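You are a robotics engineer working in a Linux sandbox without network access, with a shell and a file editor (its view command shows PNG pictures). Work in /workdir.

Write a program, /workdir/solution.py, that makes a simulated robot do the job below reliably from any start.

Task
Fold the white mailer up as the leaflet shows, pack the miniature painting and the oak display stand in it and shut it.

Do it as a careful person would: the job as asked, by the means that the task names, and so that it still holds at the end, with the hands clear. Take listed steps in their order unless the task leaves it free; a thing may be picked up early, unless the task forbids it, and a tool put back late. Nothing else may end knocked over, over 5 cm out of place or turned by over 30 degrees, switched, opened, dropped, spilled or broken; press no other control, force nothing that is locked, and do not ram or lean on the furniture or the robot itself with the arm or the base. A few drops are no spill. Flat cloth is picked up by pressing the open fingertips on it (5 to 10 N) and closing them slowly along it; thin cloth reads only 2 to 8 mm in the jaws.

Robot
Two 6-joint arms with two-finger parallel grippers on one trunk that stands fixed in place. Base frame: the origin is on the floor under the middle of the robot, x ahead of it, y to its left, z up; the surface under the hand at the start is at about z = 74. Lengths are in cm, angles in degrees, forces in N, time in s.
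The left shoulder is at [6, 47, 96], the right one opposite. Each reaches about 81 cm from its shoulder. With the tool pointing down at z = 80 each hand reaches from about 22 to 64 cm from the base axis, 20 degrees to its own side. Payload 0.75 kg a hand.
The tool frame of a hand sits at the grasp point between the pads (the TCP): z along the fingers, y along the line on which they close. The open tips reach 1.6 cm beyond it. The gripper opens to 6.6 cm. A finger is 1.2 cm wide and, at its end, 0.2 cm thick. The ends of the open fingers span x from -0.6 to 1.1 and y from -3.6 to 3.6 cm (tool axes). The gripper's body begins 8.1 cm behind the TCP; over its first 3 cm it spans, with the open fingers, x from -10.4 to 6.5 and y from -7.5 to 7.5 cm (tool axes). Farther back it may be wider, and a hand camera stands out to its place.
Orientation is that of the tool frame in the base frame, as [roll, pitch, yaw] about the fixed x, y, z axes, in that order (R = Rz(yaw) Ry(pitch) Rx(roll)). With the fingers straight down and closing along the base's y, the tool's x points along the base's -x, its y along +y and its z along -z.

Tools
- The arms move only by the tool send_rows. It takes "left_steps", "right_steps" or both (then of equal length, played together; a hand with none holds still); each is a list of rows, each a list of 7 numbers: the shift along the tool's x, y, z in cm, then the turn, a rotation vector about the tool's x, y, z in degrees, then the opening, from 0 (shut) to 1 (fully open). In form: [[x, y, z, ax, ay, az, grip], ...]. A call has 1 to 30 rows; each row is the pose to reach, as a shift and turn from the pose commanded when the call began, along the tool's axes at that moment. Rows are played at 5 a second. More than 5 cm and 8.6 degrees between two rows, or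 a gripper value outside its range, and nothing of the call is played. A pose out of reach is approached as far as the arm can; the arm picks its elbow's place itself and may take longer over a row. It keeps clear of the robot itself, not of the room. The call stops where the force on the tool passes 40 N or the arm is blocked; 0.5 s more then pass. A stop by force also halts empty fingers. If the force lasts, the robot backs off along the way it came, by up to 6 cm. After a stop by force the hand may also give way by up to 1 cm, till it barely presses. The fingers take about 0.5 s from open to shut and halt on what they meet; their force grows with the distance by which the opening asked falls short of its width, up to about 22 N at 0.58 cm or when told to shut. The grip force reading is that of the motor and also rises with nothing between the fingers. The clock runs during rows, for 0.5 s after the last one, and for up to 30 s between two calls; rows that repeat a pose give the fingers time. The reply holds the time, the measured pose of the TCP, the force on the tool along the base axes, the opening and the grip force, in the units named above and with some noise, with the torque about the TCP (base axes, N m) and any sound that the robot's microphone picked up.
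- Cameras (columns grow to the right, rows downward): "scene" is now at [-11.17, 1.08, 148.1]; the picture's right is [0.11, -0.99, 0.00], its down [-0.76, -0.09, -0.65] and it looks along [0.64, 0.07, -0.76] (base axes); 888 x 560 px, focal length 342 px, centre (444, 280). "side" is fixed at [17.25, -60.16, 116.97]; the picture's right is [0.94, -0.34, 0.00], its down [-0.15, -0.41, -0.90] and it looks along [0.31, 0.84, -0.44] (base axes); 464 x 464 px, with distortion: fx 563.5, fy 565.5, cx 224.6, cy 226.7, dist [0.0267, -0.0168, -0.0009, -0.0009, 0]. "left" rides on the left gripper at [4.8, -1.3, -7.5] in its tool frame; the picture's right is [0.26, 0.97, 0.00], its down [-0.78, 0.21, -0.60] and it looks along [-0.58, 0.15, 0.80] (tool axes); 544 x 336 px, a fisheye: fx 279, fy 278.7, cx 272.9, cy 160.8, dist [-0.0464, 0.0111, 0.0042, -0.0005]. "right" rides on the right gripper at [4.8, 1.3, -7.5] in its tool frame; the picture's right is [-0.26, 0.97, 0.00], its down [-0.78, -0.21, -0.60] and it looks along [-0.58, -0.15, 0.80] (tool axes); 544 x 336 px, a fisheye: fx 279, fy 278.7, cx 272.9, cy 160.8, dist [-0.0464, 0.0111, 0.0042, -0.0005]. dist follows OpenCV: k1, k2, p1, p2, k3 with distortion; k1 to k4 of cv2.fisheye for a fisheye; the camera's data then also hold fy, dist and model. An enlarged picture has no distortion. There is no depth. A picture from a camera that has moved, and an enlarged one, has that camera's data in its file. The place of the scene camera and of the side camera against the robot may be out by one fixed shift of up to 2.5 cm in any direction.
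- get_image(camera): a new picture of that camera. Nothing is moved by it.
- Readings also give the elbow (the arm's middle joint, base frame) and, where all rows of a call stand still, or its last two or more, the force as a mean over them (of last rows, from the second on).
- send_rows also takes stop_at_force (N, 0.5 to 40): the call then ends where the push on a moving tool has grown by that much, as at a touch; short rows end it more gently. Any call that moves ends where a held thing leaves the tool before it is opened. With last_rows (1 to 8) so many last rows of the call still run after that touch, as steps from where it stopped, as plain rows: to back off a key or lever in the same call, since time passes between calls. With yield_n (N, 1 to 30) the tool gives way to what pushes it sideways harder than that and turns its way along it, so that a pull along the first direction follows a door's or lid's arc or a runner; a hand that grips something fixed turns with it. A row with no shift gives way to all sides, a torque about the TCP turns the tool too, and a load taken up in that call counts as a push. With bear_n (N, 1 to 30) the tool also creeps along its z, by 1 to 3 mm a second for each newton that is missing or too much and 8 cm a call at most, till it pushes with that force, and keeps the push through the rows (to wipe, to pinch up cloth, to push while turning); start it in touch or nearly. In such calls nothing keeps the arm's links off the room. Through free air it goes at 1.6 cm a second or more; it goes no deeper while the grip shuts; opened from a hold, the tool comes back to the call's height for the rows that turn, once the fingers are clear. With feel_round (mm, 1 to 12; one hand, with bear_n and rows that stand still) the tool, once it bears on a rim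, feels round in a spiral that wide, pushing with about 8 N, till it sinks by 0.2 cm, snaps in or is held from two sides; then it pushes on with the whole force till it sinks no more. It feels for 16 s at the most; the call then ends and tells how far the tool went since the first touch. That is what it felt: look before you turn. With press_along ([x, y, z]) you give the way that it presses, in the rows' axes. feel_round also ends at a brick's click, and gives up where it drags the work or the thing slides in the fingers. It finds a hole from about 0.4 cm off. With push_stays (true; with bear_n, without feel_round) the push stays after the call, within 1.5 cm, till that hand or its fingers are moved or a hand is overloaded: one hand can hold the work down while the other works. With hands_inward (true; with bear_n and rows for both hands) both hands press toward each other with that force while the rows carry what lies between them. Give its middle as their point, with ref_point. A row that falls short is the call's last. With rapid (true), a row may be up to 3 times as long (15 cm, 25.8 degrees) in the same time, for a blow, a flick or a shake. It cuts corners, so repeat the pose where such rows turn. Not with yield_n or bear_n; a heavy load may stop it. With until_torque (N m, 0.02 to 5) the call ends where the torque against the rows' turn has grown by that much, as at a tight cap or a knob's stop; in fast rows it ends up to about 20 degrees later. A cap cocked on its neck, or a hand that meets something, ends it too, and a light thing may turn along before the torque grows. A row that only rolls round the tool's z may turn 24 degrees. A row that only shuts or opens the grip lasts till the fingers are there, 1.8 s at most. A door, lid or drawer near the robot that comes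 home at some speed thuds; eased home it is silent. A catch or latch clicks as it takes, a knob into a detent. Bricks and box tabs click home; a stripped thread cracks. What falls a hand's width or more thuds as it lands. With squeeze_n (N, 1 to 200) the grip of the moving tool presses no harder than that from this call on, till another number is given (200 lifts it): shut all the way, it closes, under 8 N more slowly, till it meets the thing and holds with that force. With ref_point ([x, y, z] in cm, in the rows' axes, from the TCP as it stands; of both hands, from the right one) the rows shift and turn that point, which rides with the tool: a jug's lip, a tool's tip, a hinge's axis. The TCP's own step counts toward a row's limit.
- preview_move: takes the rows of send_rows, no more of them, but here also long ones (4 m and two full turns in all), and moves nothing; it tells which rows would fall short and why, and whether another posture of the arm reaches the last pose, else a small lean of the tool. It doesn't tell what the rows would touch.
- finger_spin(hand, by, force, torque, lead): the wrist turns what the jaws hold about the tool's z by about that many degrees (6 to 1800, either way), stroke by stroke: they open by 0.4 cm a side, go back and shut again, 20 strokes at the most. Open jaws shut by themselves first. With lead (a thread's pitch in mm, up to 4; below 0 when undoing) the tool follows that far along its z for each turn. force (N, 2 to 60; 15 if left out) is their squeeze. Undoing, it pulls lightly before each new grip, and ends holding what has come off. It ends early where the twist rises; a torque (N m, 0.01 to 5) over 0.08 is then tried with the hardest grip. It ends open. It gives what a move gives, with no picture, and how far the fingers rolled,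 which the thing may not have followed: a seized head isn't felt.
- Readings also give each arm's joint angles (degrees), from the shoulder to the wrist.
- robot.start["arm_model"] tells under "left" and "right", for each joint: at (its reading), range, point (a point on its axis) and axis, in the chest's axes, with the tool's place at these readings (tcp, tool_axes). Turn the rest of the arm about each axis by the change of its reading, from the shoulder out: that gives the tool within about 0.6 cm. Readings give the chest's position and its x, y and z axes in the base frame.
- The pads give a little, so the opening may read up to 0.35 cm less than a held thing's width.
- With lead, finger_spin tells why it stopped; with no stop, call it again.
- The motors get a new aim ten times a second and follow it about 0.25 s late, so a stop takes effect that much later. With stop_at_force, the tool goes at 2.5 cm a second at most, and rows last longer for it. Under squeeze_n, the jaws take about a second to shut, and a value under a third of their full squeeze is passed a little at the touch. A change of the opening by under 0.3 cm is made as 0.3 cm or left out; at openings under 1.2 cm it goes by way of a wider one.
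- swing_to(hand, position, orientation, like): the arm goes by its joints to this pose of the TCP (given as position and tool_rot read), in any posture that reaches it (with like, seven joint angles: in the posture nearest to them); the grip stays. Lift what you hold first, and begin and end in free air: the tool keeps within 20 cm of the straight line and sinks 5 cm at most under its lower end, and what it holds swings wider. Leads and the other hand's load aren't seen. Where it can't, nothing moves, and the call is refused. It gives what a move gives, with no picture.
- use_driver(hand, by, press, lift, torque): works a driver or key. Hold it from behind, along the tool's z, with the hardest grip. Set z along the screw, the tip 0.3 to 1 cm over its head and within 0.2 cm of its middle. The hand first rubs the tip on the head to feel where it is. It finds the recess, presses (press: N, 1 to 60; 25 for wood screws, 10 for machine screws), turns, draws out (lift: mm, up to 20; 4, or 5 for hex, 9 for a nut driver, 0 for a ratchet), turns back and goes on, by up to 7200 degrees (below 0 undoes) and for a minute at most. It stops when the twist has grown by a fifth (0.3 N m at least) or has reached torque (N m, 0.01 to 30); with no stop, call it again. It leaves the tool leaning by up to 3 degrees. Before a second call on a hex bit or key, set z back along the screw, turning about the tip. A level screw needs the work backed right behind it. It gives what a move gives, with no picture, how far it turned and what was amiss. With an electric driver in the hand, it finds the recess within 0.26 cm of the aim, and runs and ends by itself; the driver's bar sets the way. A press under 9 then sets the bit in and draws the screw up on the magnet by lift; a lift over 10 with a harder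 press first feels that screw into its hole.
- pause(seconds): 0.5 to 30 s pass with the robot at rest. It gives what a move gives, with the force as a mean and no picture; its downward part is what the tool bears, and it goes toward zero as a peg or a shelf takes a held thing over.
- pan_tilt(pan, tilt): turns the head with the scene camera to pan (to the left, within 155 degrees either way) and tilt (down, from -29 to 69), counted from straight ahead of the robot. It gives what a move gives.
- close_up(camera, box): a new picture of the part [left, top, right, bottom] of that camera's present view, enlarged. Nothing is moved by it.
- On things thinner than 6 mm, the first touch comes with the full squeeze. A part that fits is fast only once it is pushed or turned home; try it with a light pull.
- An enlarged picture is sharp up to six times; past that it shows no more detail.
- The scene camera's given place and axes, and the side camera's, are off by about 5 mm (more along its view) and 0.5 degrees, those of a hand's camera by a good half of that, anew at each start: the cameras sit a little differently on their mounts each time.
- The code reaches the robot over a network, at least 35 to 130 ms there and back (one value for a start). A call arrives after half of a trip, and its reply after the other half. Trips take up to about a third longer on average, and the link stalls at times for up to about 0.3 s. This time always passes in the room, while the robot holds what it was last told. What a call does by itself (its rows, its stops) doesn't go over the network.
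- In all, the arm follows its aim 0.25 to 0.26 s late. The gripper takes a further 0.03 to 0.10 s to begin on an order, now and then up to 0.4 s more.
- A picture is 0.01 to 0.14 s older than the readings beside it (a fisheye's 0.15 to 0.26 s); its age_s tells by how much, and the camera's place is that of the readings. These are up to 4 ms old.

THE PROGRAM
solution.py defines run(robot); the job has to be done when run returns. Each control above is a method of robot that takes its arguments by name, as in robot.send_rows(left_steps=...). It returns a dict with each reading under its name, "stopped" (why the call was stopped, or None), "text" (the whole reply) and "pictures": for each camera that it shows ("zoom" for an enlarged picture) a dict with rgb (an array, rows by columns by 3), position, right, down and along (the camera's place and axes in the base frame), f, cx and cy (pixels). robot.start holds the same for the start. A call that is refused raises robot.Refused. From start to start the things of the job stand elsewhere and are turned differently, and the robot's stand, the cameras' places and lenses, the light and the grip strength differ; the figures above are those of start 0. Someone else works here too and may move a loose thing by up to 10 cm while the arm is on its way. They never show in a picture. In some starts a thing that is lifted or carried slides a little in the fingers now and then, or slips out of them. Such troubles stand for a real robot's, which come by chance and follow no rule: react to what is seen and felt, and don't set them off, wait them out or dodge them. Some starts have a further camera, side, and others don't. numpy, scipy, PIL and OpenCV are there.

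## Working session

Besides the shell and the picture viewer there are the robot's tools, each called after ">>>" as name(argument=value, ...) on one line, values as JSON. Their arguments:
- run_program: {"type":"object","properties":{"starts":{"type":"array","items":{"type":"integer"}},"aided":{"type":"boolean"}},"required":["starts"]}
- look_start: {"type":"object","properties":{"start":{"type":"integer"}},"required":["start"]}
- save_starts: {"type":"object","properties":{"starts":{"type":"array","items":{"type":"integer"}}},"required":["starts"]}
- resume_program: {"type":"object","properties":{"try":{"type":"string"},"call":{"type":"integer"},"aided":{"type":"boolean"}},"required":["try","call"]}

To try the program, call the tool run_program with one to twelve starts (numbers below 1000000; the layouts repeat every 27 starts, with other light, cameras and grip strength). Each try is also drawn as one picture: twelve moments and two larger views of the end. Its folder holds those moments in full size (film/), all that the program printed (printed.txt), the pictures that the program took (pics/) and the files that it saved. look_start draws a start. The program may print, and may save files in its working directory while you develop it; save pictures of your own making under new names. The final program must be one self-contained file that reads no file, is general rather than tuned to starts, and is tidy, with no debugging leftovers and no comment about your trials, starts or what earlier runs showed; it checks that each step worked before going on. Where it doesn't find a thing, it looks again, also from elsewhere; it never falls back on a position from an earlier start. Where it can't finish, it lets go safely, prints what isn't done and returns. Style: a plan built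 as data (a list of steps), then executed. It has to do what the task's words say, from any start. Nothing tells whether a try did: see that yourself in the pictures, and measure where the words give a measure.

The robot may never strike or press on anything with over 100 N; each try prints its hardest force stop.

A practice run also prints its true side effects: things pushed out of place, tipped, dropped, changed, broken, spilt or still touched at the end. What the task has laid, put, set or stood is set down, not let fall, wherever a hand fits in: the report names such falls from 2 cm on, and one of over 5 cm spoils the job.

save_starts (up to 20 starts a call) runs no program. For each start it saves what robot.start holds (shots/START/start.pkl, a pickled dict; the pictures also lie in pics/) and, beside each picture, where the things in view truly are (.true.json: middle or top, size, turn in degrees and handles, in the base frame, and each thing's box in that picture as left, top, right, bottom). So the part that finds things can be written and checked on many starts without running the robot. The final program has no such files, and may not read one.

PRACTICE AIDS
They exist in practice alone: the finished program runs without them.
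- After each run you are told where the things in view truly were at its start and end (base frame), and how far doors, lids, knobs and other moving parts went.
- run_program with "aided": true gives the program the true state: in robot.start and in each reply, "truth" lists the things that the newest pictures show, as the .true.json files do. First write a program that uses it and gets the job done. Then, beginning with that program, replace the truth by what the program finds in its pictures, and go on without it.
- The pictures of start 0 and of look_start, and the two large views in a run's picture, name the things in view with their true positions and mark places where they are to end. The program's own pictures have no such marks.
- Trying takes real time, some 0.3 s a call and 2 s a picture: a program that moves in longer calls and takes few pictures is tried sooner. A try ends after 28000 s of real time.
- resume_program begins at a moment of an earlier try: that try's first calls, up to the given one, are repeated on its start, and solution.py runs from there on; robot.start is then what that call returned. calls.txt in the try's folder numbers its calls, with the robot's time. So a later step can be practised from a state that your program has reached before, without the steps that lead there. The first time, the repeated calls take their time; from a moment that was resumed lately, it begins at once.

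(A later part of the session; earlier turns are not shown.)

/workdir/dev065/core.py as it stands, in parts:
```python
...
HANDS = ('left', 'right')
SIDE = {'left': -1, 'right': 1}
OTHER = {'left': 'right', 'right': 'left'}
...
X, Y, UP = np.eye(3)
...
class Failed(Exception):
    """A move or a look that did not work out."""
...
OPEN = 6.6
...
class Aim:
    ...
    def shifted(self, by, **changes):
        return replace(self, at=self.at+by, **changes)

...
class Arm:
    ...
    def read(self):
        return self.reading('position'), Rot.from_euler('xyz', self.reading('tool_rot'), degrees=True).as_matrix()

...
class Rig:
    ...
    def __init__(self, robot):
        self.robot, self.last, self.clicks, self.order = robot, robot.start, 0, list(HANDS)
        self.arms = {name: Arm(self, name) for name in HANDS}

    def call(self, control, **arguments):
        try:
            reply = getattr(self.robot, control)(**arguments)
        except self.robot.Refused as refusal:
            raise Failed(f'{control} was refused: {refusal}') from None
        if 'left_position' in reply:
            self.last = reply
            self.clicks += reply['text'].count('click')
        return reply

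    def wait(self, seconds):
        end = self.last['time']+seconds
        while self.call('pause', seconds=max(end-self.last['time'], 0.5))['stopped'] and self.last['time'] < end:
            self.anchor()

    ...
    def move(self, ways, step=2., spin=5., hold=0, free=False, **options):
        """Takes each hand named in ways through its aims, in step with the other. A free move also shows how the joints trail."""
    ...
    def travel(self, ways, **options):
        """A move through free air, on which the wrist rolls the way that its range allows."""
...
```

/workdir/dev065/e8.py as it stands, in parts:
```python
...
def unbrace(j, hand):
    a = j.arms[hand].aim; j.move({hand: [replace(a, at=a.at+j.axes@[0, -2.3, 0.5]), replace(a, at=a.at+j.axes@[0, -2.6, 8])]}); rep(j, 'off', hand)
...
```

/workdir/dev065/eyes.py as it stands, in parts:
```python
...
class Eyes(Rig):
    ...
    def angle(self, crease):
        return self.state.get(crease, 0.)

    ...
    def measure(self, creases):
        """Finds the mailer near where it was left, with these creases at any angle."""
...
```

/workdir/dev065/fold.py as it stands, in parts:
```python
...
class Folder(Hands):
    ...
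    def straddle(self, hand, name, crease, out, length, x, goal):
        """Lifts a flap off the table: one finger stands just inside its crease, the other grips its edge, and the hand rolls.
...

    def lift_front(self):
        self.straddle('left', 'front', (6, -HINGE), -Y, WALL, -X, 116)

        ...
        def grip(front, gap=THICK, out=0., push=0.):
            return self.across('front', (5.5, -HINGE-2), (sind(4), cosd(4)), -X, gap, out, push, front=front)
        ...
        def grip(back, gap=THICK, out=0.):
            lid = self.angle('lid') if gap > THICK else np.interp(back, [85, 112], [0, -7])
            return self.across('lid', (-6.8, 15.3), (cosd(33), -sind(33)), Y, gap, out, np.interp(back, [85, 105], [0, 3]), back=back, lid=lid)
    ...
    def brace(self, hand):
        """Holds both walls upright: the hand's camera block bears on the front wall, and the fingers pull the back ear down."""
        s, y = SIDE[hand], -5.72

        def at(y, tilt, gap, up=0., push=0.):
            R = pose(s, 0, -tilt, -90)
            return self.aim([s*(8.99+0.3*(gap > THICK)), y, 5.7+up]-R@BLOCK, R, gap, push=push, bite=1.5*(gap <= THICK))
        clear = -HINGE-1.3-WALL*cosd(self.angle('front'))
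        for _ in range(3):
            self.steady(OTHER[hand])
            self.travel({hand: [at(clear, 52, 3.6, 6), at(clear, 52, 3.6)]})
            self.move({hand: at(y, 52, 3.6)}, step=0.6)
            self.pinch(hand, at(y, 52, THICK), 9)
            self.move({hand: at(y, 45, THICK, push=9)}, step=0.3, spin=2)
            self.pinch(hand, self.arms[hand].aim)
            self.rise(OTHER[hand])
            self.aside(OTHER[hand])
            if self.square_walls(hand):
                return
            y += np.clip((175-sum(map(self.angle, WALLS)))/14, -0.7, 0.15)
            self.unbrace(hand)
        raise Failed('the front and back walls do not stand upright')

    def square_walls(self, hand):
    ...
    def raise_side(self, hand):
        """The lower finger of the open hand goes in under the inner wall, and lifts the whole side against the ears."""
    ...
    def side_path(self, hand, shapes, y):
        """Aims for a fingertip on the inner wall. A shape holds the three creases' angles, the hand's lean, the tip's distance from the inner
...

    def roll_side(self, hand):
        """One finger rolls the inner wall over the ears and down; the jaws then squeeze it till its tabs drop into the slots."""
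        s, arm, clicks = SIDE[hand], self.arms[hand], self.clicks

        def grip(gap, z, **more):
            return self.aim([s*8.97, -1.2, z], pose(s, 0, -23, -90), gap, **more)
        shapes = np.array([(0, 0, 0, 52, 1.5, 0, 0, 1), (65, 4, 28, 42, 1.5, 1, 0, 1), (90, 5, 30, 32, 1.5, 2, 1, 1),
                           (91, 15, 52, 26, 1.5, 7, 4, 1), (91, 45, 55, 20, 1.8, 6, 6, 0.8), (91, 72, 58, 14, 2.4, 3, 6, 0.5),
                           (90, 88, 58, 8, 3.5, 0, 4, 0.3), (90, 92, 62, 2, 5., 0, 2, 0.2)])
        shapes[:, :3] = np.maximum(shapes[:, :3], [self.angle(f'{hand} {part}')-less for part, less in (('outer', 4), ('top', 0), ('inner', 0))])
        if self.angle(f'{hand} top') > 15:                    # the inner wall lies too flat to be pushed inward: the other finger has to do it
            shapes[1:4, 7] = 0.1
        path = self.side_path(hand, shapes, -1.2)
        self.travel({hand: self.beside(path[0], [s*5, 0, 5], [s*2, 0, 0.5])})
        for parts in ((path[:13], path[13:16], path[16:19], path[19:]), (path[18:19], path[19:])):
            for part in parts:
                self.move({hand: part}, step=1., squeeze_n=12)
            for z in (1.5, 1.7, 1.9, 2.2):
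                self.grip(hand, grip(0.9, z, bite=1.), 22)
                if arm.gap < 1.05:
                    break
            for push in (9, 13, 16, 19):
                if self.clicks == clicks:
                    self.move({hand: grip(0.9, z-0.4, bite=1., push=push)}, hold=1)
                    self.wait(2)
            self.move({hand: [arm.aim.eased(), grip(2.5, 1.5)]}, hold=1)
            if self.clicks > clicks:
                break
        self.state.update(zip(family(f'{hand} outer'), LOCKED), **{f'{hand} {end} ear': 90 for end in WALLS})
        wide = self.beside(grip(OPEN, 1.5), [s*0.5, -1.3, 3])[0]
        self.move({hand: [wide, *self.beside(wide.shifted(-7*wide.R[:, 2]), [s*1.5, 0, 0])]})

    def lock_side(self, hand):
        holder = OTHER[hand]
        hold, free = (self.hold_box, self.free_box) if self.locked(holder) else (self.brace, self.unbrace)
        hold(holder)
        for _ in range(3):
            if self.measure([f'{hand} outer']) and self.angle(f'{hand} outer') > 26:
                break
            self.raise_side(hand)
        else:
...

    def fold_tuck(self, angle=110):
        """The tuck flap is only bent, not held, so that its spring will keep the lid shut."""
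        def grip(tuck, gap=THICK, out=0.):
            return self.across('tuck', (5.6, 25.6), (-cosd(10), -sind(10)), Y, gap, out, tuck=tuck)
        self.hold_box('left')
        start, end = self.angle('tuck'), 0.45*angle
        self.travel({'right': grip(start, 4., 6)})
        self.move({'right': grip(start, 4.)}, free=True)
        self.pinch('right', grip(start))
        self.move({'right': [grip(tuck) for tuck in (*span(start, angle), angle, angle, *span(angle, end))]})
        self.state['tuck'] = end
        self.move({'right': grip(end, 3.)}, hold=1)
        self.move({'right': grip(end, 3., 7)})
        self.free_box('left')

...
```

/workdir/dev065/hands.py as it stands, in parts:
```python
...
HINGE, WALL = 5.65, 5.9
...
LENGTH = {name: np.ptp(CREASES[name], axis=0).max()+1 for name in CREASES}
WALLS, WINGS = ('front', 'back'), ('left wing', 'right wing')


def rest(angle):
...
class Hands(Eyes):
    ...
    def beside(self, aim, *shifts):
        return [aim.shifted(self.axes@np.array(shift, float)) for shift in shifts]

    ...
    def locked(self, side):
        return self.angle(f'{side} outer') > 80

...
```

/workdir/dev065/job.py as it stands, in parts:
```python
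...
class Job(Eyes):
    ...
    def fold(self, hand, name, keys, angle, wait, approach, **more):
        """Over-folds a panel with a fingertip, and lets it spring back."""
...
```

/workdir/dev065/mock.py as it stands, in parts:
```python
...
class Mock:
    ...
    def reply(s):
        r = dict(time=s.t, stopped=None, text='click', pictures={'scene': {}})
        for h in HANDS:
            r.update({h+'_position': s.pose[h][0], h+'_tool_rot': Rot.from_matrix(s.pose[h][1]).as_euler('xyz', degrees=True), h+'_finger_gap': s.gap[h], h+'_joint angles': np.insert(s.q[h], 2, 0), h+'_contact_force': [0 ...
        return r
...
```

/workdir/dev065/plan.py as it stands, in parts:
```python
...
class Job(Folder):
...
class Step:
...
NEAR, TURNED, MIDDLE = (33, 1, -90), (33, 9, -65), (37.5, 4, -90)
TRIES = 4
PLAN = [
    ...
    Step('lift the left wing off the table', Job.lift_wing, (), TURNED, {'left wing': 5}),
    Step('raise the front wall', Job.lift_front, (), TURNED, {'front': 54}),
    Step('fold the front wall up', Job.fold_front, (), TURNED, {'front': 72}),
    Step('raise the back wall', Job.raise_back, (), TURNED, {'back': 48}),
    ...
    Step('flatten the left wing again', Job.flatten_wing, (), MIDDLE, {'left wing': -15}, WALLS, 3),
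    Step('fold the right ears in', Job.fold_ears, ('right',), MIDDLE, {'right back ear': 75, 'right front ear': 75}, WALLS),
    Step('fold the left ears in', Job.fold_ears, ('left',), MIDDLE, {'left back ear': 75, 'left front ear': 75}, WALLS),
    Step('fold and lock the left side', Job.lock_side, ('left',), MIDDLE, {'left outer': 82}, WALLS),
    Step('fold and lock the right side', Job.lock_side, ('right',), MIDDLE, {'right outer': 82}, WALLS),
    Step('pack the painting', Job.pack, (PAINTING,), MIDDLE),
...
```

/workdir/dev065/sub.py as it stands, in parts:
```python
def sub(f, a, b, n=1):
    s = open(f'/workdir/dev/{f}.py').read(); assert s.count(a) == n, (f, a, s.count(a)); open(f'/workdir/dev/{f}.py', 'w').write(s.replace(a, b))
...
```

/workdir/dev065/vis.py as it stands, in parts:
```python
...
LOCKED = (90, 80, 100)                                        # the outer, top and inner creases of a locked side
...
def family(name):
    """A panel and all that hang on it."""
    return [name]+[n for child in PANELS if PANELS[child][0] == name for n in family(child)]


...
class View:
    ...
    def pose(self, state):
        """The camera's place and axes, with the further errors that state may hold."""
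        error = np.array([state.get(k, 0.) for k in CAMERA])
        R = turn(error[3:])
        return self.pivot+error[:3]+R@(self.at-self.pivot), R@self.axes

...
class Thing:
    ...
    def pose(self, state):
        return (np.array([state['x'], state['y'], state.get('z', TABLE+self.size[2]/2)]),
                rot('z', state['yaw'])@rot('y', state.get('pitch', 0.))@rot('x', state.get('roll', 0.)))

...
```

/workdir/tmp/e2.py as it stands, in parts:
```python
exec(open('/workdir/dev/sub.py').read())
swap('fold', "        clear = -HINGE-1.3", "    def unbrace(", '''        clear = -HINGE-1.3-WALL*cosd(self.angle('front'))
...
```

```bash
cd /workdir && cat dev/sub.py dev/mk.sh && cat > tmp/ed1.py <<'EOF'
exec(open('/workdir/dev/sub.py').read())
s = open('/workdir/dev/fold.py').read()
a, b = s.index('    def roll_side(self, hand):'), s.index('    def fold_tuck(')
new = '''    def roll_side(self, hand):
        """One finger rolls the inner wall over the ears and down."""
        shapes = np.array([(0, 0, 0, 52, 1.5, 0, 0, 1), (65, 4, 28, 42, 1.5, 1, 0, 1), (90, 5, 30, 32, 1.5, 2, 1, 1),
                           (91, 15, 52, 26, 1.5, 7, 4, 1), (91, 45, 55, 20, 1.8, 6, 6, 0.8), (91, 72, 58, 14, 2.4, 3, 6, 0.5),
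                           (90, 88, 58, 8, 3.5, 0, 4, 0.3), (90, 92, 62, 2, 5., 0, 2, 0.2)])
        shapes[:, :3] = np.maximum(shapes[:, :3], [self.angle(f'{hand} {part}')-less for part, less in (('outer', 4), ('top', 0), ('inner', 0))])
        if self.angle(f'{hand} top') > 15:                    # the inner wall lies too flat to be pushed inward: the other finger has to do it
            shapes[1:4, 7] = 0.1
        path = self.side_path(hand, shapes, -1.2)
        self.travel({hand: self.beside(path[0], [SIDE[hand]*5, 0, 5], [SIDE[hand]*2, 0, 0.5])})
        for part in (path[:13], path[13:16], path[16:19], path[19:]):
            self.move({hand: part}, step=1., squeeze_n=12)

    def side_grip(self, hand, gap, z=1.5, **more):
        return self.aim([SIDE[hand]*8.97, -1.2, z], pose(SIDE[hand], 0, -23, -90), gap, **more)

    def clamp_side(self, hand):
        """Squeezes the rolled side low down; a little higher, if its tabs jam on the floor."""
        for z in (1.5, 1.7, 1.9, 2.2):
            self.grip(hand, self.side_grip(hand, 0.9, z, bite=1.), 22)
            if self.arms[hand].gap < 1.05:
                return

    def press_home(self, hand):
        """Drags the clamped inner wall down till its tabs click into the slots."""
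        clicks = self.clicks
        for again in range(3):
            if again:
                self.clamp_side(hand)
            aim = self.arms[hand].aim
            for push in (9, 13, 16, 16):
                if self.clicks == clicks:
                    self.move({hand: aim.shifted(-0.4*UP, push=-push*UP)}, hold=1)
                    self.wait(3)
            self.move({hand: [aim, self.side_grip(hand, 2.5)]}, hold=1)
            if self.clicks > clicks:
                return

    def lock_side(self, hand):
        s, holder = SIDE[hand], OTHER[hand]
        hold, free = (self.hold_box, self.free_box) if self.locked(holder) else (self.brace, self.unbrace)
        hold(holder)
        for _ in range(3):
            if self.measure([f'{hand} outer']) and self.angle(f'{hand} outer') > 26:
                break
            self.raise_side(hand)
        else:
            raise Failed(f'the {hand} side does not stay up')
        self.roll_side(hand)
        self.clamp_side(hand)
        free(holder)
        self.press_home(hand)
        self.state.update(zip(family(f'{hand} outer'), LOCKED), **{f'{hand} {end} ear': 90 for end in WALLS})
        wide = self.beside(self.side_grip(hand, OPEN), [s*0.5, -1.3, 3])[0]
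        self.move({hand: [wide, *self.beside(wide.shifted(-7*wide.R[:, 2]), [s*1.5, 0, 0])]})

'''
open('/workdir/dev/fold.py', 'w').write(s[:a]+new+s[b:])
EOF
python3 tmp/ed1.py; sed -n 1,140p dev/vis.py
```

```text
def sub(f, a, b, n=1):
    s = open(f'/workdir/dev/{f}.py').read(); assert s.count(a) == n, (f, a, s.count(a)); open(f'/workdir/dev/{f}.py', 'w').write(s.replace(a, b))
def swap(f, first, last, new):
    s = open(f'/workdir/dev/{f}.py').read(); a = s.index(first); b = s.index(last, a+1); open(f'/workdir/dev/{f}.py', 'w').write(s[:a]+new+s[b:])
#!/bin/sh
# mk.sh final | mk.sh dev ['extra python'] [RUN_START]: builds solution.py; with RUN_START (e.g. 061_start4) embeds its checkpoints
cd /workdir; cat dev/core.py dev/vis.py dev/eyes.py dev/hands.py dev/fold.py dev/plan.py > solution.py
[ "$1" = dev ] && { cat dev/dbg.py >> solution.py; echo "$2" >> solution.py; }
[ -n "$3" ] && python3 - $3 <<'P'
import sys,pickle,base64,zlib
d='/workdir/runs/'+sys.argv[1]; raw=open(d+'/ckpt.pkl','rb').read(); ck=pickle.loads(raw)
open('/workdir/solution.py','a').write(f"\nimport base64, zlib\nSAVED = pickle.loads(zlib.decompress(base64.b64decode({base64.b64encode(zlib.compress(raw))!r})))\n")
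calls=[l.split() for l in open(d+'/calls.txt') if l[0].isdigit()]
print(sys.argv[1], '; '.join(f"{v[0]}@{min((c for c in calls if 'pause' in ' '.join(c)),key=lambda c:abs(float(c[1])-t))[0]}" for t,v in list(ck.items())))
P
python3 -m py_compile solution.py

# ---------------------------------------------------------------- the mailer's shape
THICK = 0.3
RANGE = {'front': 96, 'back': 96, 'lid': 94}                  # how far a crease can stand folded, if not 120
LOCKED = (90, 80, 100)                                        # the outer, top and inner creases of a locked side
BENDS = ((1, 23), (8, 35), (20, 48), (34, 70), (46, 55))      # how the top and inner creases of an open side may stand


def cut_panels():
    """name: (parent, point on the crease, way out from the crease, cut edges), all in the flat blank's frame."""
    def arc(cx, cy, r, a, b, n=5):
        return [(cx+r*cosd(t), cy+r*sind(t)) for t in np.linspace(a, b, n)]
    ear = [(8.97, 5.95), (13.75, 5.95), (14.1, 6.3), (14.1, 9.75), (11.6, 11.2), (8.97, 11.37)]
    inner = [(15.92, 5.4), (21.4, 5.07), (21.4, 4.05), (21.7, 3.95), (21.7, 2.0), (21.4, 1.9)]
    wing = [(8.18, 11.85), (9, 12), (10, 12.45), (11, 13.35), (12, 14.7), (13.1, 16.4), (13.1, 20.1), (8.18, 21.82)]
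    tuck = [(7.7, 22.5), *arc(5.6, 25.7, 2.1, 0, 90)]
    panels = {
        'floor': (None, (0, 0), (0, 0), [[(-9.32, -5.65)], [(9.32, -5.65)], [(9.32, 5.65)], [(-9.32, 5.65)]]),
        'front': ('floor', (0, -5.65), (0, -1),
                  [[(8.97, -5.65)], [(8.97, -11.55), *arc(0, -11.55, 1.2, 0, 180), (-8.97, -11.55)], [(-8.97, -5.65)]]),
        'back': ('floor', (0, 5.65), (0, 1), [[(8.97, 5.65)], [(8.97, 11.55)], [(-8.97, 11.55)], [(-8.97, 5.65)]]),
        'lid': ('back', (0, 11.55), (0, 1), [[(8.18, 11.55)], [(8.18, 22.5)], [(-8.18, 22.5)], [(-8.18, 11.55)]]),
        'tuck': ('lid', (0, 22.5), (0, 1), [tuck+[(-x, y) for x, y in tuck[::-1]]])}
    for side, s in SIDE.items():
        for name, parent, crease, cuts in (
                ('front ear', 'front', 8.99, [[(x, -y) for x, y in ear]]),
                ('back ear', 'back', 8.99, [ear]),
                ('outer', 'floor', 9.32, [[(9.32, 5.8), (15.22, 5.8)], [(15.22, -5.8), (9.32, -5.8)]]),
                ('top', f'{side} outer', 15.22, [[(15.22, 5.4), (15.92, 5.4)], [(15.92, -5.4), (15.22, -5.4)]]),
                ('inner', f'{side} top', 15.92, [inner+[(x, -y) for x, y in inner[::-1]]]),
                ('wing', 'lid', 8.18, [wing])):
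            panels[f'{side} {name}'] = (parent, (s*crease, 0), (s, 0), [[(s*x, y) for x, y in cut] for cut in cuts])
    return panels


PANELS = cut_panels()
OUTLINES = {name: np.array([p for cut in cuts for p in cut], float) for name, (_, _, _, cuts) in PANELS.items()}


def rim(name, spacing=0.5):
    """Points along a panel's cut edges, and the way out of the panel at each."""
    x, y = OUTLINES[name].T
    sense = np.sign(np.sum(x*np.roll(y, -1)-y*np.roll(x, -1)))
    points = []
    for cut in PANELS[name][3]:
        for a, b in zip(np.array(cut[:-1]), np.array(cut[1:])):
            n, d = int(round(np.linalg.norm(b-a)/spacing)), unit(b-a)
            points += [(*(a+(b-a)*(i+0.5)/n), sense*d[1], -sense*d[0]) for i in range(n)]
    return np.array(points).reshape(-1, 4)


def crease_line(name, spacing=0.5):
    """Points along the crease by which a panel hangs on its parent."""
    _, at, way, _ = PANELS[name]
    corners = OUTLINES[name][np.abs((OUTLINES[name]-at)@way) < 0.1]
    return np.linspace(corners.min(0), corners.max(0), int(np.ptp(corners, axis=0).max()/spacing))[1:-1]


RIMS = {name: rim(name) for name in PANELS}
CREASES = {name: crease_line(name) for name in PANELS if PANELS[name][0]}


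def family(name):
    """A panel and all that hang on it."""
    return [name]+[n for child in PANELS if PANELS[child][0] == name for n in family(child)]


def placed(state):
    """Axes and origin of every panel, for a state with x, y, yaw and the creases' angles."""
    panels = {'floor': (rot('z', state['yaw']), np.array([state['x'], state['y'], TABLE+THICK/2]))}
    for name, (parent, at, way, _) in PANELS.items():
        if parent:
            (R, p), at, a = panels[parent], np.array([*at, 0.]), state.get(name, 0.)
            K = np.array([[0, 0, -way[0]], [0, 0, -way[1]], [way[0], way[1], 0]])
            fold = np.eye(3)+sind(a)*K+(1-cosd(a))*K@K
            panels[name] = (R@fold, p+R@(at-fold@at))
    return panels


def over(name, points):
    """Which points, given in a panel's own frame, lie over it."""
    a, b, x, y = OUTLINES[name], np.roll(OUTLINES[name], -1, 0), points[:, :1], points[:, 1:2]
    dx, dy = (b-a).T
    crossing = ((a[:, 1] > y) != (b[:, 1] > y)) & (x < a[:, 0]+(y-a[:, 1])*dx/np.where(dy, dy, 1))
    return crossing.sum(1) % 2 == 1


def hidden(points, eye, panels, dark):
    """Which edge points the eye cannot make out: a panel hides them, or they are not dark and have a white panel behind them."""
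    out = np.zeros(len(points), bool)
    for name, (R, p) in panels.items():
        a, b = (eye-p)@R, (points-p)@R
        t = a[2]/(a[2]-b[:, 2]+1e-9)
        out |= over(name, a+t[:, None]*(b-a)) & (t > 0) & ((t < 1) | ~dark) & (np.abs(b[:, 2]) > THICK)
    return out


# ---------------------------------------------------------------- pictures
class View:
    """A picture, with its camera turned about pivot and shifted from the place that is given for it."""

    def __init__(self, picture, pivot=np.zeros(3), shift=np.zeros(3), R=np.eye(3)):
        self.rgb = np.asarray(picture['rgb'])[..., :3].astype(np.float32)
        self.pivot = pivot+shift
        self.at = self.pivot+R@(np.array(picture['position'], float)-pivot)
        self.axes = R@Rot.from_matrix(np.column_stack([picture[k] for k in ('right', 'down', 'along')])).as_matrix()
        self.f = np.array([picture['f'], picture.get('fy') or picture['f']], float)
        self.centre = np.array([picture['cx'], picture['cy']], float)
        self.fisheye = picture['dist'] if 'fish' in str(picture.get('model')) else None

    def pose(self, state):
        """The camera's place and axes, with the further errors that state may hold."""
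        error = np.array([state.get(k, 0.) for k in CAMERA])
        R = turn(error[3:])
        return self.pivot+error[:3]+R@(self.at-self.pivot), R@self.axes

    def pixels(self, points, state={}):
        at, axes = self.pose(state)
        v = (np.asarray(points, float)-at)@axes
        if self.fisheye is None:
            scale = 1/np.maximum(v[..., 2], 1e-3)
        else:
            r = np.hypot(v[..., 0], v[..., 1])+1e-9
            t = np.arctan2(r, v[..., 2])
            scale = t*(1+sum(k*t**(2*i+2) for i, k in enumerate(self.fisheye)))/r
        return v[..., :2]*scale[..., None]*self.f+self.centre

    def inside(self, px, margin=3):
        return np.all((px > margin) & (px < np.array(self.rgb.shape[1::-1])-margin), axis=-1)

    @cached_property
    def whiteness(self):
        return cv2.GaussianBlur(self.rgb[..., [0, 2]].min(2), (0, 0), 0.8)

    @cached_property
    def lit(self):
        """Low where the dark robot is in the way."""
        return cv2.dilate(cv2.GaussianBlur(self.rgb.max(2), (0, 0), 1.5), np.ones((7, 7), np.uint8))

    def darkness(self):
```

```bash
cd /workdir && cat > tmp/ed2.py <<'EOF'
exec(open('/workdir/dev/sub.py').read())
sub('core', "self.robot, self.last, self.clicks, self.order = robot, robot.start, 0, list(HANDS)", "self.robot, self.last, self.clicked, self.order = robot, robot.start, False, list(HANDS)")
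sub('core', "self.clicks += reply['text'].count('click')", "self.clicked = self.clicked or 'click' in reply['text']")
sub('fold', """        clicks = self.clicks
        for again""", "        for again")
sub('fold', "if self.clicks == clicks:", "if not self.clicked:")
sub('fold', "if self.clicks > clicks:", "if self.clicked:")
sub('fold', """        self.roll_side(hand)
        self.clamp_side(hand)
""", """        self.roll_side(hand)
        self.clicked = False
        self.clamp_side(hand)
""")
sub('fold', """            self.unbrace(hand)
        raise""", """            self.unbrace(hand)
            self.state.update(dict.fromkeys(WALLS, 82))
        raise""")
sub('fold', """    def lift_front(self):
        self.straddle('left', 'front', (6, -HINGE), -Y, WALL, -X, 116)""", """    def lift_front(self, goal):
        self.straddle('left', 'front', (6, -HINGE), -Y, WALL, -X, goal)""")
sub('plan', """    Step('raise the front wall', Job.lift_front, (), TURNED, {'front': 54}),
""", """    Step('lift the front wall off the table', Job.lift_front, (33,), TURNED, {'front': 6}),
    Step('raise the front wall', Job.lift_front, (116,), TURNED, {'front': 52}),
""")
sub('plan', """    Step('fold the right ears in', Job.fold_ears, ('right',), MIDDLE, {'right back ear': 75, 'right front ear': 75}, WALLS),
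    Step('fold the left ears in', Job.fold_ears, ('left',), MIDDLE, {'left back ear': 75, 'left front ear': 75}, WALLS),
    Step('fold and lock the left side', Job.lock_side, ('left',), MIDDLE, {'left outer': 82}, WALLS),
""", """    Step('fold the right ears in', Job.fold_ears, ('right',), MIDDLE, dict.fromkeys(EARS['right'], 75), WALLS),
    Step('fold the left ears in', Job.fold_ears, ('left',), MIDDLE, dict.fromkeys(EARS['left'], 75), WALLS),
    Step('fold and lock the left side', Job.lock_side, ('left',), MIDDLE, {'left outer': 82}, WALLS+EARS['right']),
    Step('push the right ears back in', Job.fold_ears, ('right',), MIDDLE, dict.fromkeys(EARS['right'], 75), WALLS),
""")
sub('plan', "TRIES = 4", "TRIES = 5")
sub('hands', "WALLS, WINGS = ('front', 'back'), ('left wing', 'right wing')\n", "WALLS, WINGS = ('front', 'back'), ('left wing', 'right wing')\nEARS = {side: (f'{side} front ear', f'{side} back ear') for side in HANDS}\n")
sub('fold', "**{f'{hand} {end} ear': 90 for end in WALLS})", "**dict.fromkeys(EARS[hand], 90))")
EOF
python3 tmp/ed2.py; sed -n 140,373p dev/vis.py; cat dev/mock.py | head -90
```

```text
    def darkness(self):
        return 255-2*cv2.GaussianBlur(np.minimum(self.rgb.max(2), 125), (0, 0), 0.8)

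    def colour(self):
        """How much redder and bluer than the blue table each pixel is, against its green."""
        logs = np.log(cv2.GaussianBlur(self.rgb, (0, 0), 0.8)+10)
        tint = logs[..., [0, 2]]-logs[..., 1:2]
        cool = (tint[..., 1]-tint[..., 0])*(self.rgb[..., 2] > 60)
        return np.moveaxis(tint-np.median(tint[cool > np.percentile(cool, 96)-0.12], axis=0), -1, 0)


def sample(image, px):
    px = (px-0.5).astype(np.float32)
    return cv2.remap(image, px[..., 0], px[..., 1], cv2.INTER_LINEAR, borderMode=cv2.BORDER_REPLICATE)


@dataclass
class Shape:
    """Something in a view that is lighter in image than floor and than its surround.

    edges(state, sight) gives points on its edges and, if sight is set, the way out of it and along the edge at each, and which show."""
    view: View
    image: np.ndarray
    floor: float
    edges: Callable

    def across(self, state, reach, n=41):
        """How the image drops along short lines across the edges."""
        view = self.view
        points, out, along, shown = self.edges(state, True)
        px = view.pixels(points, state)
        tangent = view.pixels(points+0.1*along, state)-px
        normal = tangent[:, ::-1]*[1, -1]/(np.linalg.norm(tangent, axis=1, keepdims=True)+1e-9)
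        widen = np.sum((view.pixels(points+0.1*out, state)-px)*normal, 1)/0.1
        normal *= np.sign(widen)[:, None]
        scale = view.f[0]/np.linalg.norm(points-view.pose(state)[0], axis=1)
        steps = np.linspace(-1, 1, n)*np.maximum(reach*scale, 3)[:, None]
        line = px[:, None]+steps[..., None]*normal[:, None]
        gap = np.maximum(1.2, 0.03*scale)[:, None, None]*normal[:, None]
        inner, outer = (sum(sample(self.image, line+s*gap+k*tangent[:, None]) for k in (-1.5, 0, 1.5))/3 for s in (-1, 1))
        drop = (inner-outer)/(inner+20)*(inner > self.floor)
        return px, normal, scale, steps, drop, shown & view.inside(px) & (np.abs(widen) > 0.12*scale)

    def score(self, state, taken):
        """How well the edges show, leaving out those that fall on the pixels taken by other edges."""
        px, _, scale, _, drop, shown = self.across(state, 0.22, 9)
        free = np.linalg.norm(px[:, None]-taken, axis=2).min(1) > 0.35*scale
        return np.sum(np.minimum(drop.max(1), 0.2)[shown & free]-0.07)

    def snap(self, state, spread, reaches):
        """Moves the values named in spread (their likely errors) till the edges lie on those in the picture."""
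        keys, sigma = list(spread), np.array(list(spread.values()), float)
        value = first = np.array([state.get(k, 0.) for k in keys])

        def at(values):
            return {**state, **dict(zip(keys, values))}

        def misses(values):
            now = at(values)
            return (np.sum((self.view.pixels(self.edges(now, False), now)-target)*normal, 1)/scale)[good]
        for reach in reaches:
            px, normal, scale, steps, drop, shown = self.across(at(value), reach)
            n = drop.shape[1]
            best = np.argmax(drop*(1-0.3*np.linspace(-1, 1, n)**2), 1)
            peak = drop[np.arange(len(px)), best]
            weight = np.clip(drop-0.7*peak[:, None], 0, None)*(np.abs(np.arange(n)-best[:, None]) <= 6)+1e-12
            good = shown & (peak > 0.12) & (best > 0) & (best < n-1)
            target = px+((weight*steps).sum(1)/weight.sum(1))[:, None]*normal
            miss, step = misses(value), np.zeros(len(keys))
            slope = np.column_stack([(misses(value+d)-miss)/0.01 for d in np.diag(sigma*0.01)])
            for tolerance in reach*np.array([0.5, 0.3, 0.2, 0.2, 0.2]):
                w = 1/(1+((miss+slope@step)/tolerance)**2)**2/(3*tolerance)**2
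                firmness = slope.T@(slope*w[:, None])+np.eye(len(keys))
                step = -np.linalg.solve(firmness, slope.T@(w*miss)+(value-first)/sigma)
            value = value+step*sigma
        hits = np.sum(np.abs(misses(value)) < 0.09)
        return Fit(at(value), np.linalg.inv(firmness)*np.outer(sigma, sigma), hits, hits/max(shown.sum(), 20))


@dataclass
class Fit:
    state: dict
    doubt: np.ndarray           # covariance of the values that were moved
    hits: int                   # edge points that were found
    share: float                # the same, as a share of those that should show


def mailer_shape(view, state, names=tuple(PANELS)):
    """The cut edges of these panels, and those of their folded creases that stand out against the background."""
    walled = [f'{side} {part}' for side in SIDE if state.get(f'{side} top', 0) > 60 for part in ('front ear', 'back ear', 'inner')]
    cut = [n for n in names if n not in walled]
    folded = [n for n in cut if n in CREASES and state.get(n, 0) > 35]
    lift = {}

    def edges(now, sight):
        panels, eye = placed(now), view.pose(now)[0]
        points = np.concatenate([line[n][:, :2]@panels[n][0].T[:2]+panels[n][1] for line, some in ((RIMS, cut), (CREASES, folded)) for n in some])
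        if not sight:
            return points+lift['all']
        parts = []
        for n in cut:
            R, p = panels[n]
            out, face = RIMS[n][:, 2:]@R.T[:2], np.sign((eye-p)@R[:, 2])*R[:, 2]
            ray = eye-p-RIMS[n][:, :2]@R.T[:2]
            dark = np.sum(out*ray, 1) > 0.25*np.linalg.norm(ray, axis=1)                          # the cut face shows
            parts.append((0*out+face, out-dark[:, None]*face, np.cross(out, R[:, 2]), np.ones(len(out), bool), dark))
        for n in folded:
            (parent, _, way, _), (R, p) = PANELS[n], panels[n]
            leaves = np.array([R[:, :2]@way, -panels[parent][0][:, :2]@way])
            along = np.cross(leaves[0], R[:, 2])
            out = unit(np.cross(along, p+R[:, :2]@CREASES[n][0]-eye))
            out, each = -out*np.sign(leaves[0]@out), np.ones((len(CREASES[n]), 1))
            gap = parent == 'lid' and now.get('lid', 0) > 75                                     # the dark inside shows beside it
            parts.append((each*out, each*out, each*along, each[:, 0]*(leaves@out).max() < -0.08+gap, each[:, 0]*gap > 0))
        face, out, along, shown, dark = (np.concatenate(v) for v in zip(*parts))
        lift['all'] = face*THICK/2
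        points += lift['all']
        return points, out, along, shown & ~hidden(points, eye, panels, dark) & (sample(view.lit, view.pixels(points, now)[None])[0] > 70)
    return Shape(view, view.whiteness, 70, edges)


def mailer_faces(state):
    return [OUTLINES[name]@R.T[:2]+p for name, (R, p) in placed(state).items()]


def sweep(view, state, name):
    """The angle of a crease at which its panels' edges show best; for a side's outer crease, also those of its other two."""
    others, *_, shown = mailer_shape(view, state, [n for n in PANELS if n not in family(name)]).edges(state, True)
    taken = view.pixels(others[shown])
    if name.endswith('outer'):
        shapes = [dict(zip(family(name), angles)) for angles in [LOCKED]+[(outer, *bend) for outer in range(0, 76, 3) for bend in BENDS]]
        return max(shapes, key=lambda shape: mailer_shape(view, {**state, **shape}, family(name)).score({**state, **shape}, taken))
    angles = np.arange(-10 if name.endswith('wing') else -4, RANGE.get(name, 120), 1.5)
    shape = mailer_shape(view, {**state, name: max(angles)}, family(name))
    scores = np.array([shape.score({**state, name: a}, taken) for a in angles])+0.4*(np.abs(angles-state.get(name, 0)) < 12)
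    return {name: angles[(scores > scores.max()-0.3) & (np.abs(angles-angles[scores.argmax()]) < 15)].mean()}


def search(view, image, faces, state, reach, yaws, grain=0.3):
    """Where within reach a thing's outline best covers the light part of image. Gives its state and a score of up to 1."""
    eye, centre = view.at, np.array([state['x'], state['y']])

    def cast(yaw):
        return [eye[:2]+(f[:, :2]-eye[:2])*(eye[2]-TABLE)/(eye[2]-f[:, 2:])-centre for f in faces({**state, 'yaw': yaw})]
    size, n = int(max(np.abs(np.concatenate(cast(yaw))).max()+2.5 for yaw in yaws)/grain), int(reach/grain)
    x, y = np.meshgrid(*(c+grain*np.arange(-size-n, size+n+1) for c in centre))
    px = view.pixels(np.stack([x, y, 0*x+TABLE], -1))
    flat, best = np.where(view.inside(px), sample(image, px), 0.5).astype(np.float32), (state, -1)
    for yaw in yaws:
        mask = np.zeros((2*size+1, 2*size+1), np.uint8)
        for face in cast(yaw):
            cv2.fillPoly(mask, [np.round(face/grain+size).astype(np.int32)], 1)
        ring = cv2.dilate(mask, cv2.getStructuringElement(cv2.MORPH_ELLIPSE, (13, 13)))-mask
        _, score, _, at = cv2.minMaxLoc(cv2.matchTemplate(flat, (mask/mask.sum()-ring/ring.sum()).astype(np.float32), cv2.TM_CCORR))
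        if score > best[1]:
            best = {**state, 'x': centre[0]+grain*(at[0]-n), 'y': centre[1]+grain*(at[1]-n), 'yaw': yaw}, score
    return best


def card_pixels(view):
    """1 for white card, 0 for other things, and between the two where the dark robot hides the table."""
    red, _ = view.colour()
    return 0.5+(np.clip((0.13-np.abs(red-0.19))/0.07, 0, 1)-0.5)*np.clip((view.rgb.max(2)-70)/25, 0, 1)


def solid_pixels(view):
    """The same, with 1 for all that is not the table."""
    red, _ = view.colour()
    return 0.5+(np.clip((red-0.1)/0.06, 0, 1)-0.5)*np.clip(np.maximum((view.rgb.max(2)-60)/25, (red-0.36)/0.08), 0, 1)


def fit_fingers(view, tcp, R, gap):
    """How far the hand camera sits from its given place, in base axes, by the outline of the fingertips."""
    points, out, along = [], [], []
    for s in (-1, 1):
        near, far, back = np.array([0.85, s*gap/2, TIP[2]]), np.array([-0.19, s*gap/2, TIP[2]]), np.array([0.85, s*(gap/2+0.08), TIP[2]])
        flank, ridge = np.array([-0.32, s*0.08, -1]), np.array([0.19, s*0.47, -1])
        for a, b, way, n in ((0.8*near+0.2*far, 0.8*far+0.2*near, [0, 0, 1], 8), (far+0.3*flank, far+2.2*flank, [-1, -s, 0], 12),
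                             (back+0.3*ridge, back+2.2*ridge, [1, s, 0], 12)):
            points, out, along = points+list(np.linspace(a, b, n)), out+[unit(way)]*n, along+[unit(b-a)]*n
    points, out, along = np.array(points)@R.T+tcp, np.array(out)@R.T, np.array(along)@R.T
    shape = Shape(view, view.darkness(), 80, lambda now, sight: (points, out, along, True) if sight else points)
    shifts = np.stack(np.meshgrid(*[np.arange(-0.7, 0.71, 0.07)]*3), -1).reshape(-1, 1, 3)
    inner, outer = (sample(shape.image, view.pixels(points+s*0.12*out-shifts)) for s in (-1, 1))
    guess = dict(zip(CAMERA, shifts[np.argmax(np.minimum(inner-outer, 60).mean(1)), 0]))
    return shape.snap(guess, dict.fromkeys(guess, 0.3), (0.25, 0.12, 0.08))


# ---------------------------------------------------------------- the things to be packed
@dataclass
class Thing:
    name: str
    size: tuple                 # length, width, height
    blue: float                 # its colour, as View.colour gives it
    hand: str
    parking: tuple              # a place on the table, clear of the folding
    seat: tuple                 # its place in the mailer

    def pose(self, state):
        return (np.array([state['x'], state['y'], state.get('z', TABLE+self.size[2]/2)]),
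                rot('z', state['yaw'])@rot('y', state.get('pitch', 0.))@rot('x', state.get('roll', 0.)))

    def faces(self, state):
        p, R = self.pose(state)
        square = np.array([[s, 1, 1, s, 1, -1, s, -1, -1, s, -1, 1] for s in (-1, 1)]).reshape(2, 4, 3)
        return [p+np.roll(face, k, 1)*self.size/2@R.T for k in range(3) for face in square]

    def pixels(self, view):
        red, blue = view.colour()
        return np.clip((red-0.21)/0.07, 0, 1)*np.clip((0.33-np.abs(blue-self.blue))/0.1, 0, 1)

    def shape(self, view):
        """The outline of the thing as a block."""
        axes, size, ridges = np.eye(3), np.array(self.size), []
        for k, a, b in product(range(3), (-1, 1), (-1, 1)):
            one, other = a*axes[k-1], b*axes[k-2]
            ridges += [((one+other)*size/2+t*axes[k], one, other, axes[k]) for t in np.arange(0.2-size[k]/2, size[k]/2, 0.3)]
        local, one, other, along = np.array(ridges).transpose(1, 0, 2)

        def edges(now, sight):
            p, R = self.pose(now)
            if not sight:
                return p+local@R.T
            ray = (view.pose(now)[0]-p)@R-local
            facing = [np.sum(ray*normal, 1, keepdims=True) for normal in (one, other)]
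            out = one*np.abs(facing[1])+other*np.abs(facing[0])
            return p+local@R.T, out/np.linalg.norm(out, axis=1, keepdims=True)@R.T, along@R.T, (facing[0]*facing[1])[:, 0] < 0
        return Shape(view, np.clip(50+250*view.colour()[0], 0, 130), 90, edges)

    def fit(self, view, state, spread):
        """The state in which the outline fits best, tried from several places along the thing's length."""
        shape, (p, R) = self.shape(view), self.pose(state)
        guesses = [{**state, **dict(zip('xy', p+slid*R[:, 0]))} for slid in (0, -0.7, 0.7, -1.4, 1.4)]
        return max((shape.snap(guess, spread, (0.7, 0.4, 0.25, 0.15)) for guess in guesses), key=lambda fit: fit.hits).state
"""mock.py starts [first step [last]]: runs the final build on an ideal arm; prints reach, joint margins and clearances per step."""
import sys, pickle, json, numpy as np
from scipy.spatial import cKDTree
G = {'__name__': 'sol'}; exec(''.join(open(f'/workdir/dev/{n}.py').read() for n in ('core', 'vis', 'eyes', 'hands', 'fold', 'plan')), G); globals().update({k: v for k, v in G.items() if not k.startswith('__')})
def boxpts(x, y, b, d=1.0):
    g = np.stack(np.meshgrid(*[np.linspace(u, v, max(2, int(abs(v-u)/d)+1)) for u, v in (x, y, b)]), -1).reshape(-1, 3); g[:, 2] = 1.62-g[:, 2]; return g
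BODYPTS = {h: dict(rail=boxpts((-3.2, 3.2), (-7.5, 7.5), (8.8, 11.8), 1.5), d405=boxpts((-10.4, -3), (-2.5, 2.5), (11, 15.5), 1.5),
    cam=boxpts((3, 6.5), (-3, .5) if h == 'left' else (-.5, 3), (9, 11), 1.5), wrist=boxpts((-2.8, 2.8), (-2.8, 2.8), (11.8, 24), 2)) for h in HANDS}
class Mock:
    class Refused(Exception): pass
    def __init__(s, st):
        s.start = st; s.t = 0; s.pose = {h: (np.array(st[h+'_position']), Rot.from_euler('xyz', st[h+'_tool_rot'], degrees=True).as_matrix()) for h in HANDS}; s.gap = dict.fromkeys(HANDS, 6.6)
        s.q = {h: np.delete(np.array(st[h+'_joint angles'], float), 2) for h in HANDS}; s.worst = {}; s.job = None; s.on = True
    def reply(s):
        r = dict(time=s.t, stopped=None, text='click', pictures={'scene': {}})
        for h in HANDS:
            r.update({h+'_position': s.pose[h][0], h+'_tool_rot': Rot.from_matrix(s.pose[h][1]).as_euler('xyz', degrees=True), h+'_finger_gap': s.gap[h], h+'_joint angles': np.insert(s.q[h], 2, 0), h+'_contact_force': [0, 0, 0], h+'_gripper_force': 5})
        return r
    def note(s, key, v, what=''):
        if v < s.worst.get(key, (1e9,))[0]:
            f = sys._getframe(); 
            while f.f_code.co_filename != '<string>' or f.f_code.co_name in ('call', 'send', 'move', 'travel', 'swing', 'swing_joints'): f = f.f_back
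            s.worst[key] = (v, f'{what}@{f.f_code.co_name}:{f.f_lineno-f.f_code.co_firstlineno}')
    def check(s):
        pts = {h: {k: v@s.pose[h][1].T+s.pose[h][0] for k, v in BODYPTS[h].items()} for h in HANDS}
        for h in HANDS:
            j = chain(h, s.q[h])[2]; line = np.concatenate([np.linspace(j[1], j[2], 8), np.linspace(j[2], j[3], 10)])
            pts[h]['arm'] = (line[:, None]+3.5*np.array([[1, 0, 0], [-1, 0, 0], [0, 1, 0], [0, -1, 0], [0, 0, 1], [0, 0, -1]])).reshape(-1, 3)[18:]
            q = s.q[h]; m = np.minimum(q-LOW, HIGH-q); s.note(h[0]+' limit', m.min(), f'j{m.argmin()}'); s.note(h[0]+' q4', abs(q[4]))
            s.note(h[0]+' stretch', 60.6-np.linalg.norm(j[3]-SHOULDER[h]))
            for k, P in pts[h].items():
                s.note(h[0]+' table', P[:, 2].min()-74, k)
                s.note(h[0]+' plate', np.hypot(np.maximum(P[:, 0]-17, 0), np.maximum(P[:, 2]-83.3, 0)).min(), k)
                s.note(h[0]+' counter', np.hypot(np.maximum(P[:, 1]+38, 0), np.maximum(P[:, 2]-91, 0)).min(), k)
                s.note(h[0]+' leaflet', np.hypot(np.maximum(62-P[:, 0], 0), np.maximum(np.abs(P[:, 1]-11)-21, 0)).min(), k)
        A, B = (np.concatenate(list(pts[h].values())) for h in HANDS); s.note('hands', cKDTree(A).query(B)[0].min())
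    def send_rows(s, left_steps=None, right_steps=None, **o):
        st = {h: (r, *s.pose[h]) for h, r in (('left', left_steps), ('right', right_steps)) if r}
        n = len(next(iter(st.values()))[0])
        for i in range(n):
            for h, (r, p, R) in st.items():
                s.pose[h] = (p+R@r[i][:3], R@turn(r[i][3:6])); s.q[h] = ik(h, *s.pose[h], s.q[h]); s.gap[h] = NOTED[h][-1].gap
            if s.on and (i % 2 or i == n-1): s.check()
        s.t += n*0.2+0.5; return s.reply()
    def swing_to(s, hand, position, orientation, like):
        q0, q1 = s.q[hand], ik(hand, np.array(position), Rot.from_euler('xyz', orientation, degrees=True).as_matrix(), np.delete(np.array(like), 2))
        for f in np.linspace(0.1, 1, 10):
            s.q[hand] = q0+f*(q1-q0); s.pose[hand] = chain(hand, s.q[hand])[:2]
            if s.on: s.check()
        s.t += 2; return s.reply()
    def get_image(s, camera): return s.reply()
    def pan_tilt(s, **k): return s.reply()
    def pause(s, seconds): s.t += seconds; return s.reply()
G['SAG'][:] = 0; G['LAG'][:] = 0; G['STIFF'][:] = 1e9
NOTED = {}; _rows = Arm.rows
def rows(self, aims): NOTED[self.name] = aims; return _rows(self, aims)
Arm.rows = rows
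for k in ('look', 'measure', 'find_mount', 'touched', 'picture', 'confirm'): setattr(Job, k, lambda *a, **k: True)
Job.slide = lambda *a: 0
_br = Job.brace
def brace(j, h):
    j.state.update(front=88, back=88); _br(j, h)
Job.brace = brace
def search_mailer(j, camera): j.state = dict(WORLD['white mailer'])
def spot(j, thing, camera, near=None): return dict(WORLD[thing.name])
_let = Job.let_go
def let_go(j, gap):
    a = j.arms[j.load.hand].aim; WORLD[j.load.name] = dict(x=a.at[0], y=a.at[1], yaw=np.degrees(np.arctan2(-a.R[0, 1], a.R[1, 1]))); _let(j, gap)
Job.search_mailer, Job.spot, Job.let_go = search_mailer, spot, let_go
LIM = {'limit': 6, 'q4': 12, 'stretch': 2.5, 'table': 1.2, 'plate': 2.5, 'counter': 2, 'leaflet': 2, 'hands': 2.5}
first, last = (int(sys.argv[2]) if len(sys.argv) > 2 else 0), (int(sys.argv[3]) if len(sys.argv) > 3 else 99)
for n in (sys.argv[1].split(',') if sys.argv[1] != 'all' else [k for k in range(27) if k != 14]):
    st = pickle.load(open(f'/workdir/shots/{n}/start.pkl', 'rb')); truth = json.load(open(f'/workdir/shots/{n}/pics/000_scene.true.json'))
    if isinstance(truth, dict): truth = next(v for v in truth.values() if isinstance(v, list))
    WORLD = {t['name']: dict(x=t['centre'][0], y=t['centre'][1], yaw=t['yaw']) for t in truth if 'centre' in t and 'yaw' in t}
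    if not all(k in WORLD for k in ('white mailer', 'miniature painting', 'oak display stand')): print(n, 'hidden'); continue
    m = Mock(st); j = m.job = Job(m)
    for i, step in enumerate(PLAN[:last+1]):
        m.on = i >= first; m.worst = {}; ok = carry_out(j, step)
        notes = '; '.join(f'{k} {v:.1f} {w}' for k, (v, w) in m.worst.items() if v < LIM[k.split()[-1]])
        if notes or not ok: print(f'start {n} step {i} t={m.t:.0f}:', notes)
        if not ok: break
    print(f'start {n} total {m.t:.0f}') if last == 99 else None
```

```bash
cd /workdir && python3 dev/mock.py 4 && sh dev/mk.sh dev 'UNTIL=17' 065_start8 && echo "SAVED = {t: (i+(i > 6), raw) for t, (i, raw) in SAVED.items()}" >> solution.py
```

```text
start 4 step 6 t=228: l plate 1.9 rail@straddle:18
start 4 step 7 t=296: l plate 1.9 rail@straddle:18
start 4 step 8 t=337: l table 1.0 rail@fold_front:9; l plate 1.2 rail@fold_front:7
start 4 step 9 t=394: r plate 2.5 d405@hold:7
start 4 step 10 t=465: l plate 1.9 rail@drag:20; l leaflet 0.0 rail@fold_back:7
start 4 step 14 t=724: hands 1.8 @grip:2
start 4 step 16 t=775: hands 2.3 @roll_side:11
start 4 step 20 t=941: r q4 0.1 @bend_wing:8
start 4 step 21 t=996: l q4 3.4 @bend_wing:8
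start 4 total 1144
065_start8 0@1; 1@45; 2@68; 3@91; 4@134; 5@153; 6@184; 7@241; 8@258; 9@283; 10@318; 11@339; 12@363; 13@387; 14@629
```

>>> resume_program(try="065_start8", call=387, aided=true)

```text
start 8: the program ran to its end; ended at 914 s after 94 calls; force stops 0; side effects: none; picture: runs/066_start8/film.png
truly, at the start (base frame, cm): white mailer middle [32.1, 16.1, 74.1], turned -125.0 degrees; miniature painting middle [40.9, 42.3, 74.9], turned -36.0 degrees; white mailer inside top [32.4, 15.9, 74.3], turned -125.0 degrees; oak display stand middle [49.2, -16.5, 74.8], turned -32.0 degrees; white mailer left inner wall middle [42.8, 31.6, 74.1], turned to 0.0 degrees (shut 90.0, open 0.0); white mailer left wall top middle [41.0, 28.9, 74.1], turned to 0.0 degrees (shut 90.0, open 0.0); white mailer left front ear middle [31.7, 30.4, 74.1], turned to -0.0 degrees (shut 90.0, open 0.0); white mailer left outer wall middle [39.1, 26.2, 74.1], turned to -0.0 degrees (shut 90.0, open 0.0); white mailer right back ear middle [32.5, 1.9, 74.1], turned to 0.0 degrees (shut 90.0, open 0.0); white mailer left back ear middle [45.6, 20.7, 74.1], turned to 0.0 degrees (shut 90.0, open 0.0); white mailer right wall top middle [23.2, 3.3, 74.1], turned to 0.0 degrees (shut 90.0, open 0.0); white mailer right inner wall middle [21.4, 0.7, 74.1], turned to 0.0 degrees (shut 90.0, open 0.0); white mailer right outer wall middle [25.1, 6.0, 74.1], turned to -0.0 degrees (shut 90.0, open 0.0); white mailer right lid wing middle [40.3, -2.1, 74.1], turned to 0.0 degrees (shut 90.0, open 0.0); white mailer front wall middle [25.1, 21.0, 74.1], turned to 0.0 degrees (shut 90.0, open 0.0); white mailer back wall middle [39.2, 11.2, 74.1], turned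 to -0.0 degrees (shut 90.0, open 0.0)
truly, at the end (base frame, cm): white mailer middle [37.3, 5.0, 74.1], turned -89.0 degrees; miniature painting middle [40.8, 50.1, 74.9], turned 1.0 degrees; white mailer inside top [37.7, 5.0, 74.3], turned -89.0 degrees; oak display stand middle [48.0, -24.7, 74.8], turned 2.0 degrees; white mailer left lid wing middle [43.0, 15.4, 85.6], turned to -2.4 degrees (shut 90.0, open 0.0); white mailer left wall top middle [37.1, 14.0, 80.1], turned to 79.3 degrees (shut 90.0, open 0.0); white mailer right lid wing middle [43.3, -5.3, 85.6], turned to 0.1 degrees (shut 90.0, open 0.0); white mailer left outer wall middle [37.1, 14.3, 77.1], turned to 89.6 degrees (shut 90.0, open 0.0); white mailer left front ear middle [33.9, 13.9, 77.0], turned to 89.5 degrees (shut 90.0, open 0.0); white mailer left inner wall middle [37.1, 13.6, 77.3], turned to 99.9 degrees (shut 90.0, open 0.0); white mailer left back ear middle [40.3, 14.0, 77.0], turned to 89.5 degrees (shut 90.0, open 0.0); white mailer right wall top middle [37.5, -4.1, 80.1], turned to 80.8 degrees (shut 90.0, open 0.0); white mailer tuck flap middle [43.3, 5.1, 93.6], turned to 0.1 degrees (shut 90.0, open 0.0); white mailer right outer wall middle [37.5, -4.4, 77.1], turned to 89.6 degrees (shut 90.0, open 0.0); white mailer right front ear middle [34.3, -4.1, 77.0], turned to 89.5 degrees (shut 90.0, open 0.0); white mailer right inner wall middle [37.5, -3.7, 77.3], turned to 98.4 degrees (shut 90.0, open 0.0)
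truly, parts that move: white mailer left inner wall turns from 90 (shut) to 0 (open) degrees: 0 at the start, 0 to 109.3 on the way, 99.9 at the end; white mailer left wall top turns from 90 (shut) to 0 (open) degrees: 0 at the start, 0 to 97.9 on the way, 79.3 at the end; white mailer left front ear turns from 90 (shut) to 0 (open) degrees: -0 at the start, -6.7 to 142.3 on the way, 89.5 at the end; white mailer left outer wall turns from 90 (shut) to 0 (open) degrees: -0 at the start, -0 to 90.4 on the way, 89.6 at the end; white mailer right back ear turns from 90 (shut) to 0 (open) degrees: 0 at the start, -1.2 to 136.2 on the way, 89.5 at the end; white mailer left back ear turns from 90 (shut) to 0 (open) degrees: 0 at the start, -6.9 to 139.7 on the way, 89.5 at the end; white mailer right wall top turns from 90 (shut) to 0 (open) degrees: 0 at the start, -0.3 to 97.9 on the way, 80.8 at the end; white mailer right inner wall turns from 90 (shut) to 0 (open) degrees: 0 at the start, 0 to 109.4 on the way, 98.4 at the end
All done.
```

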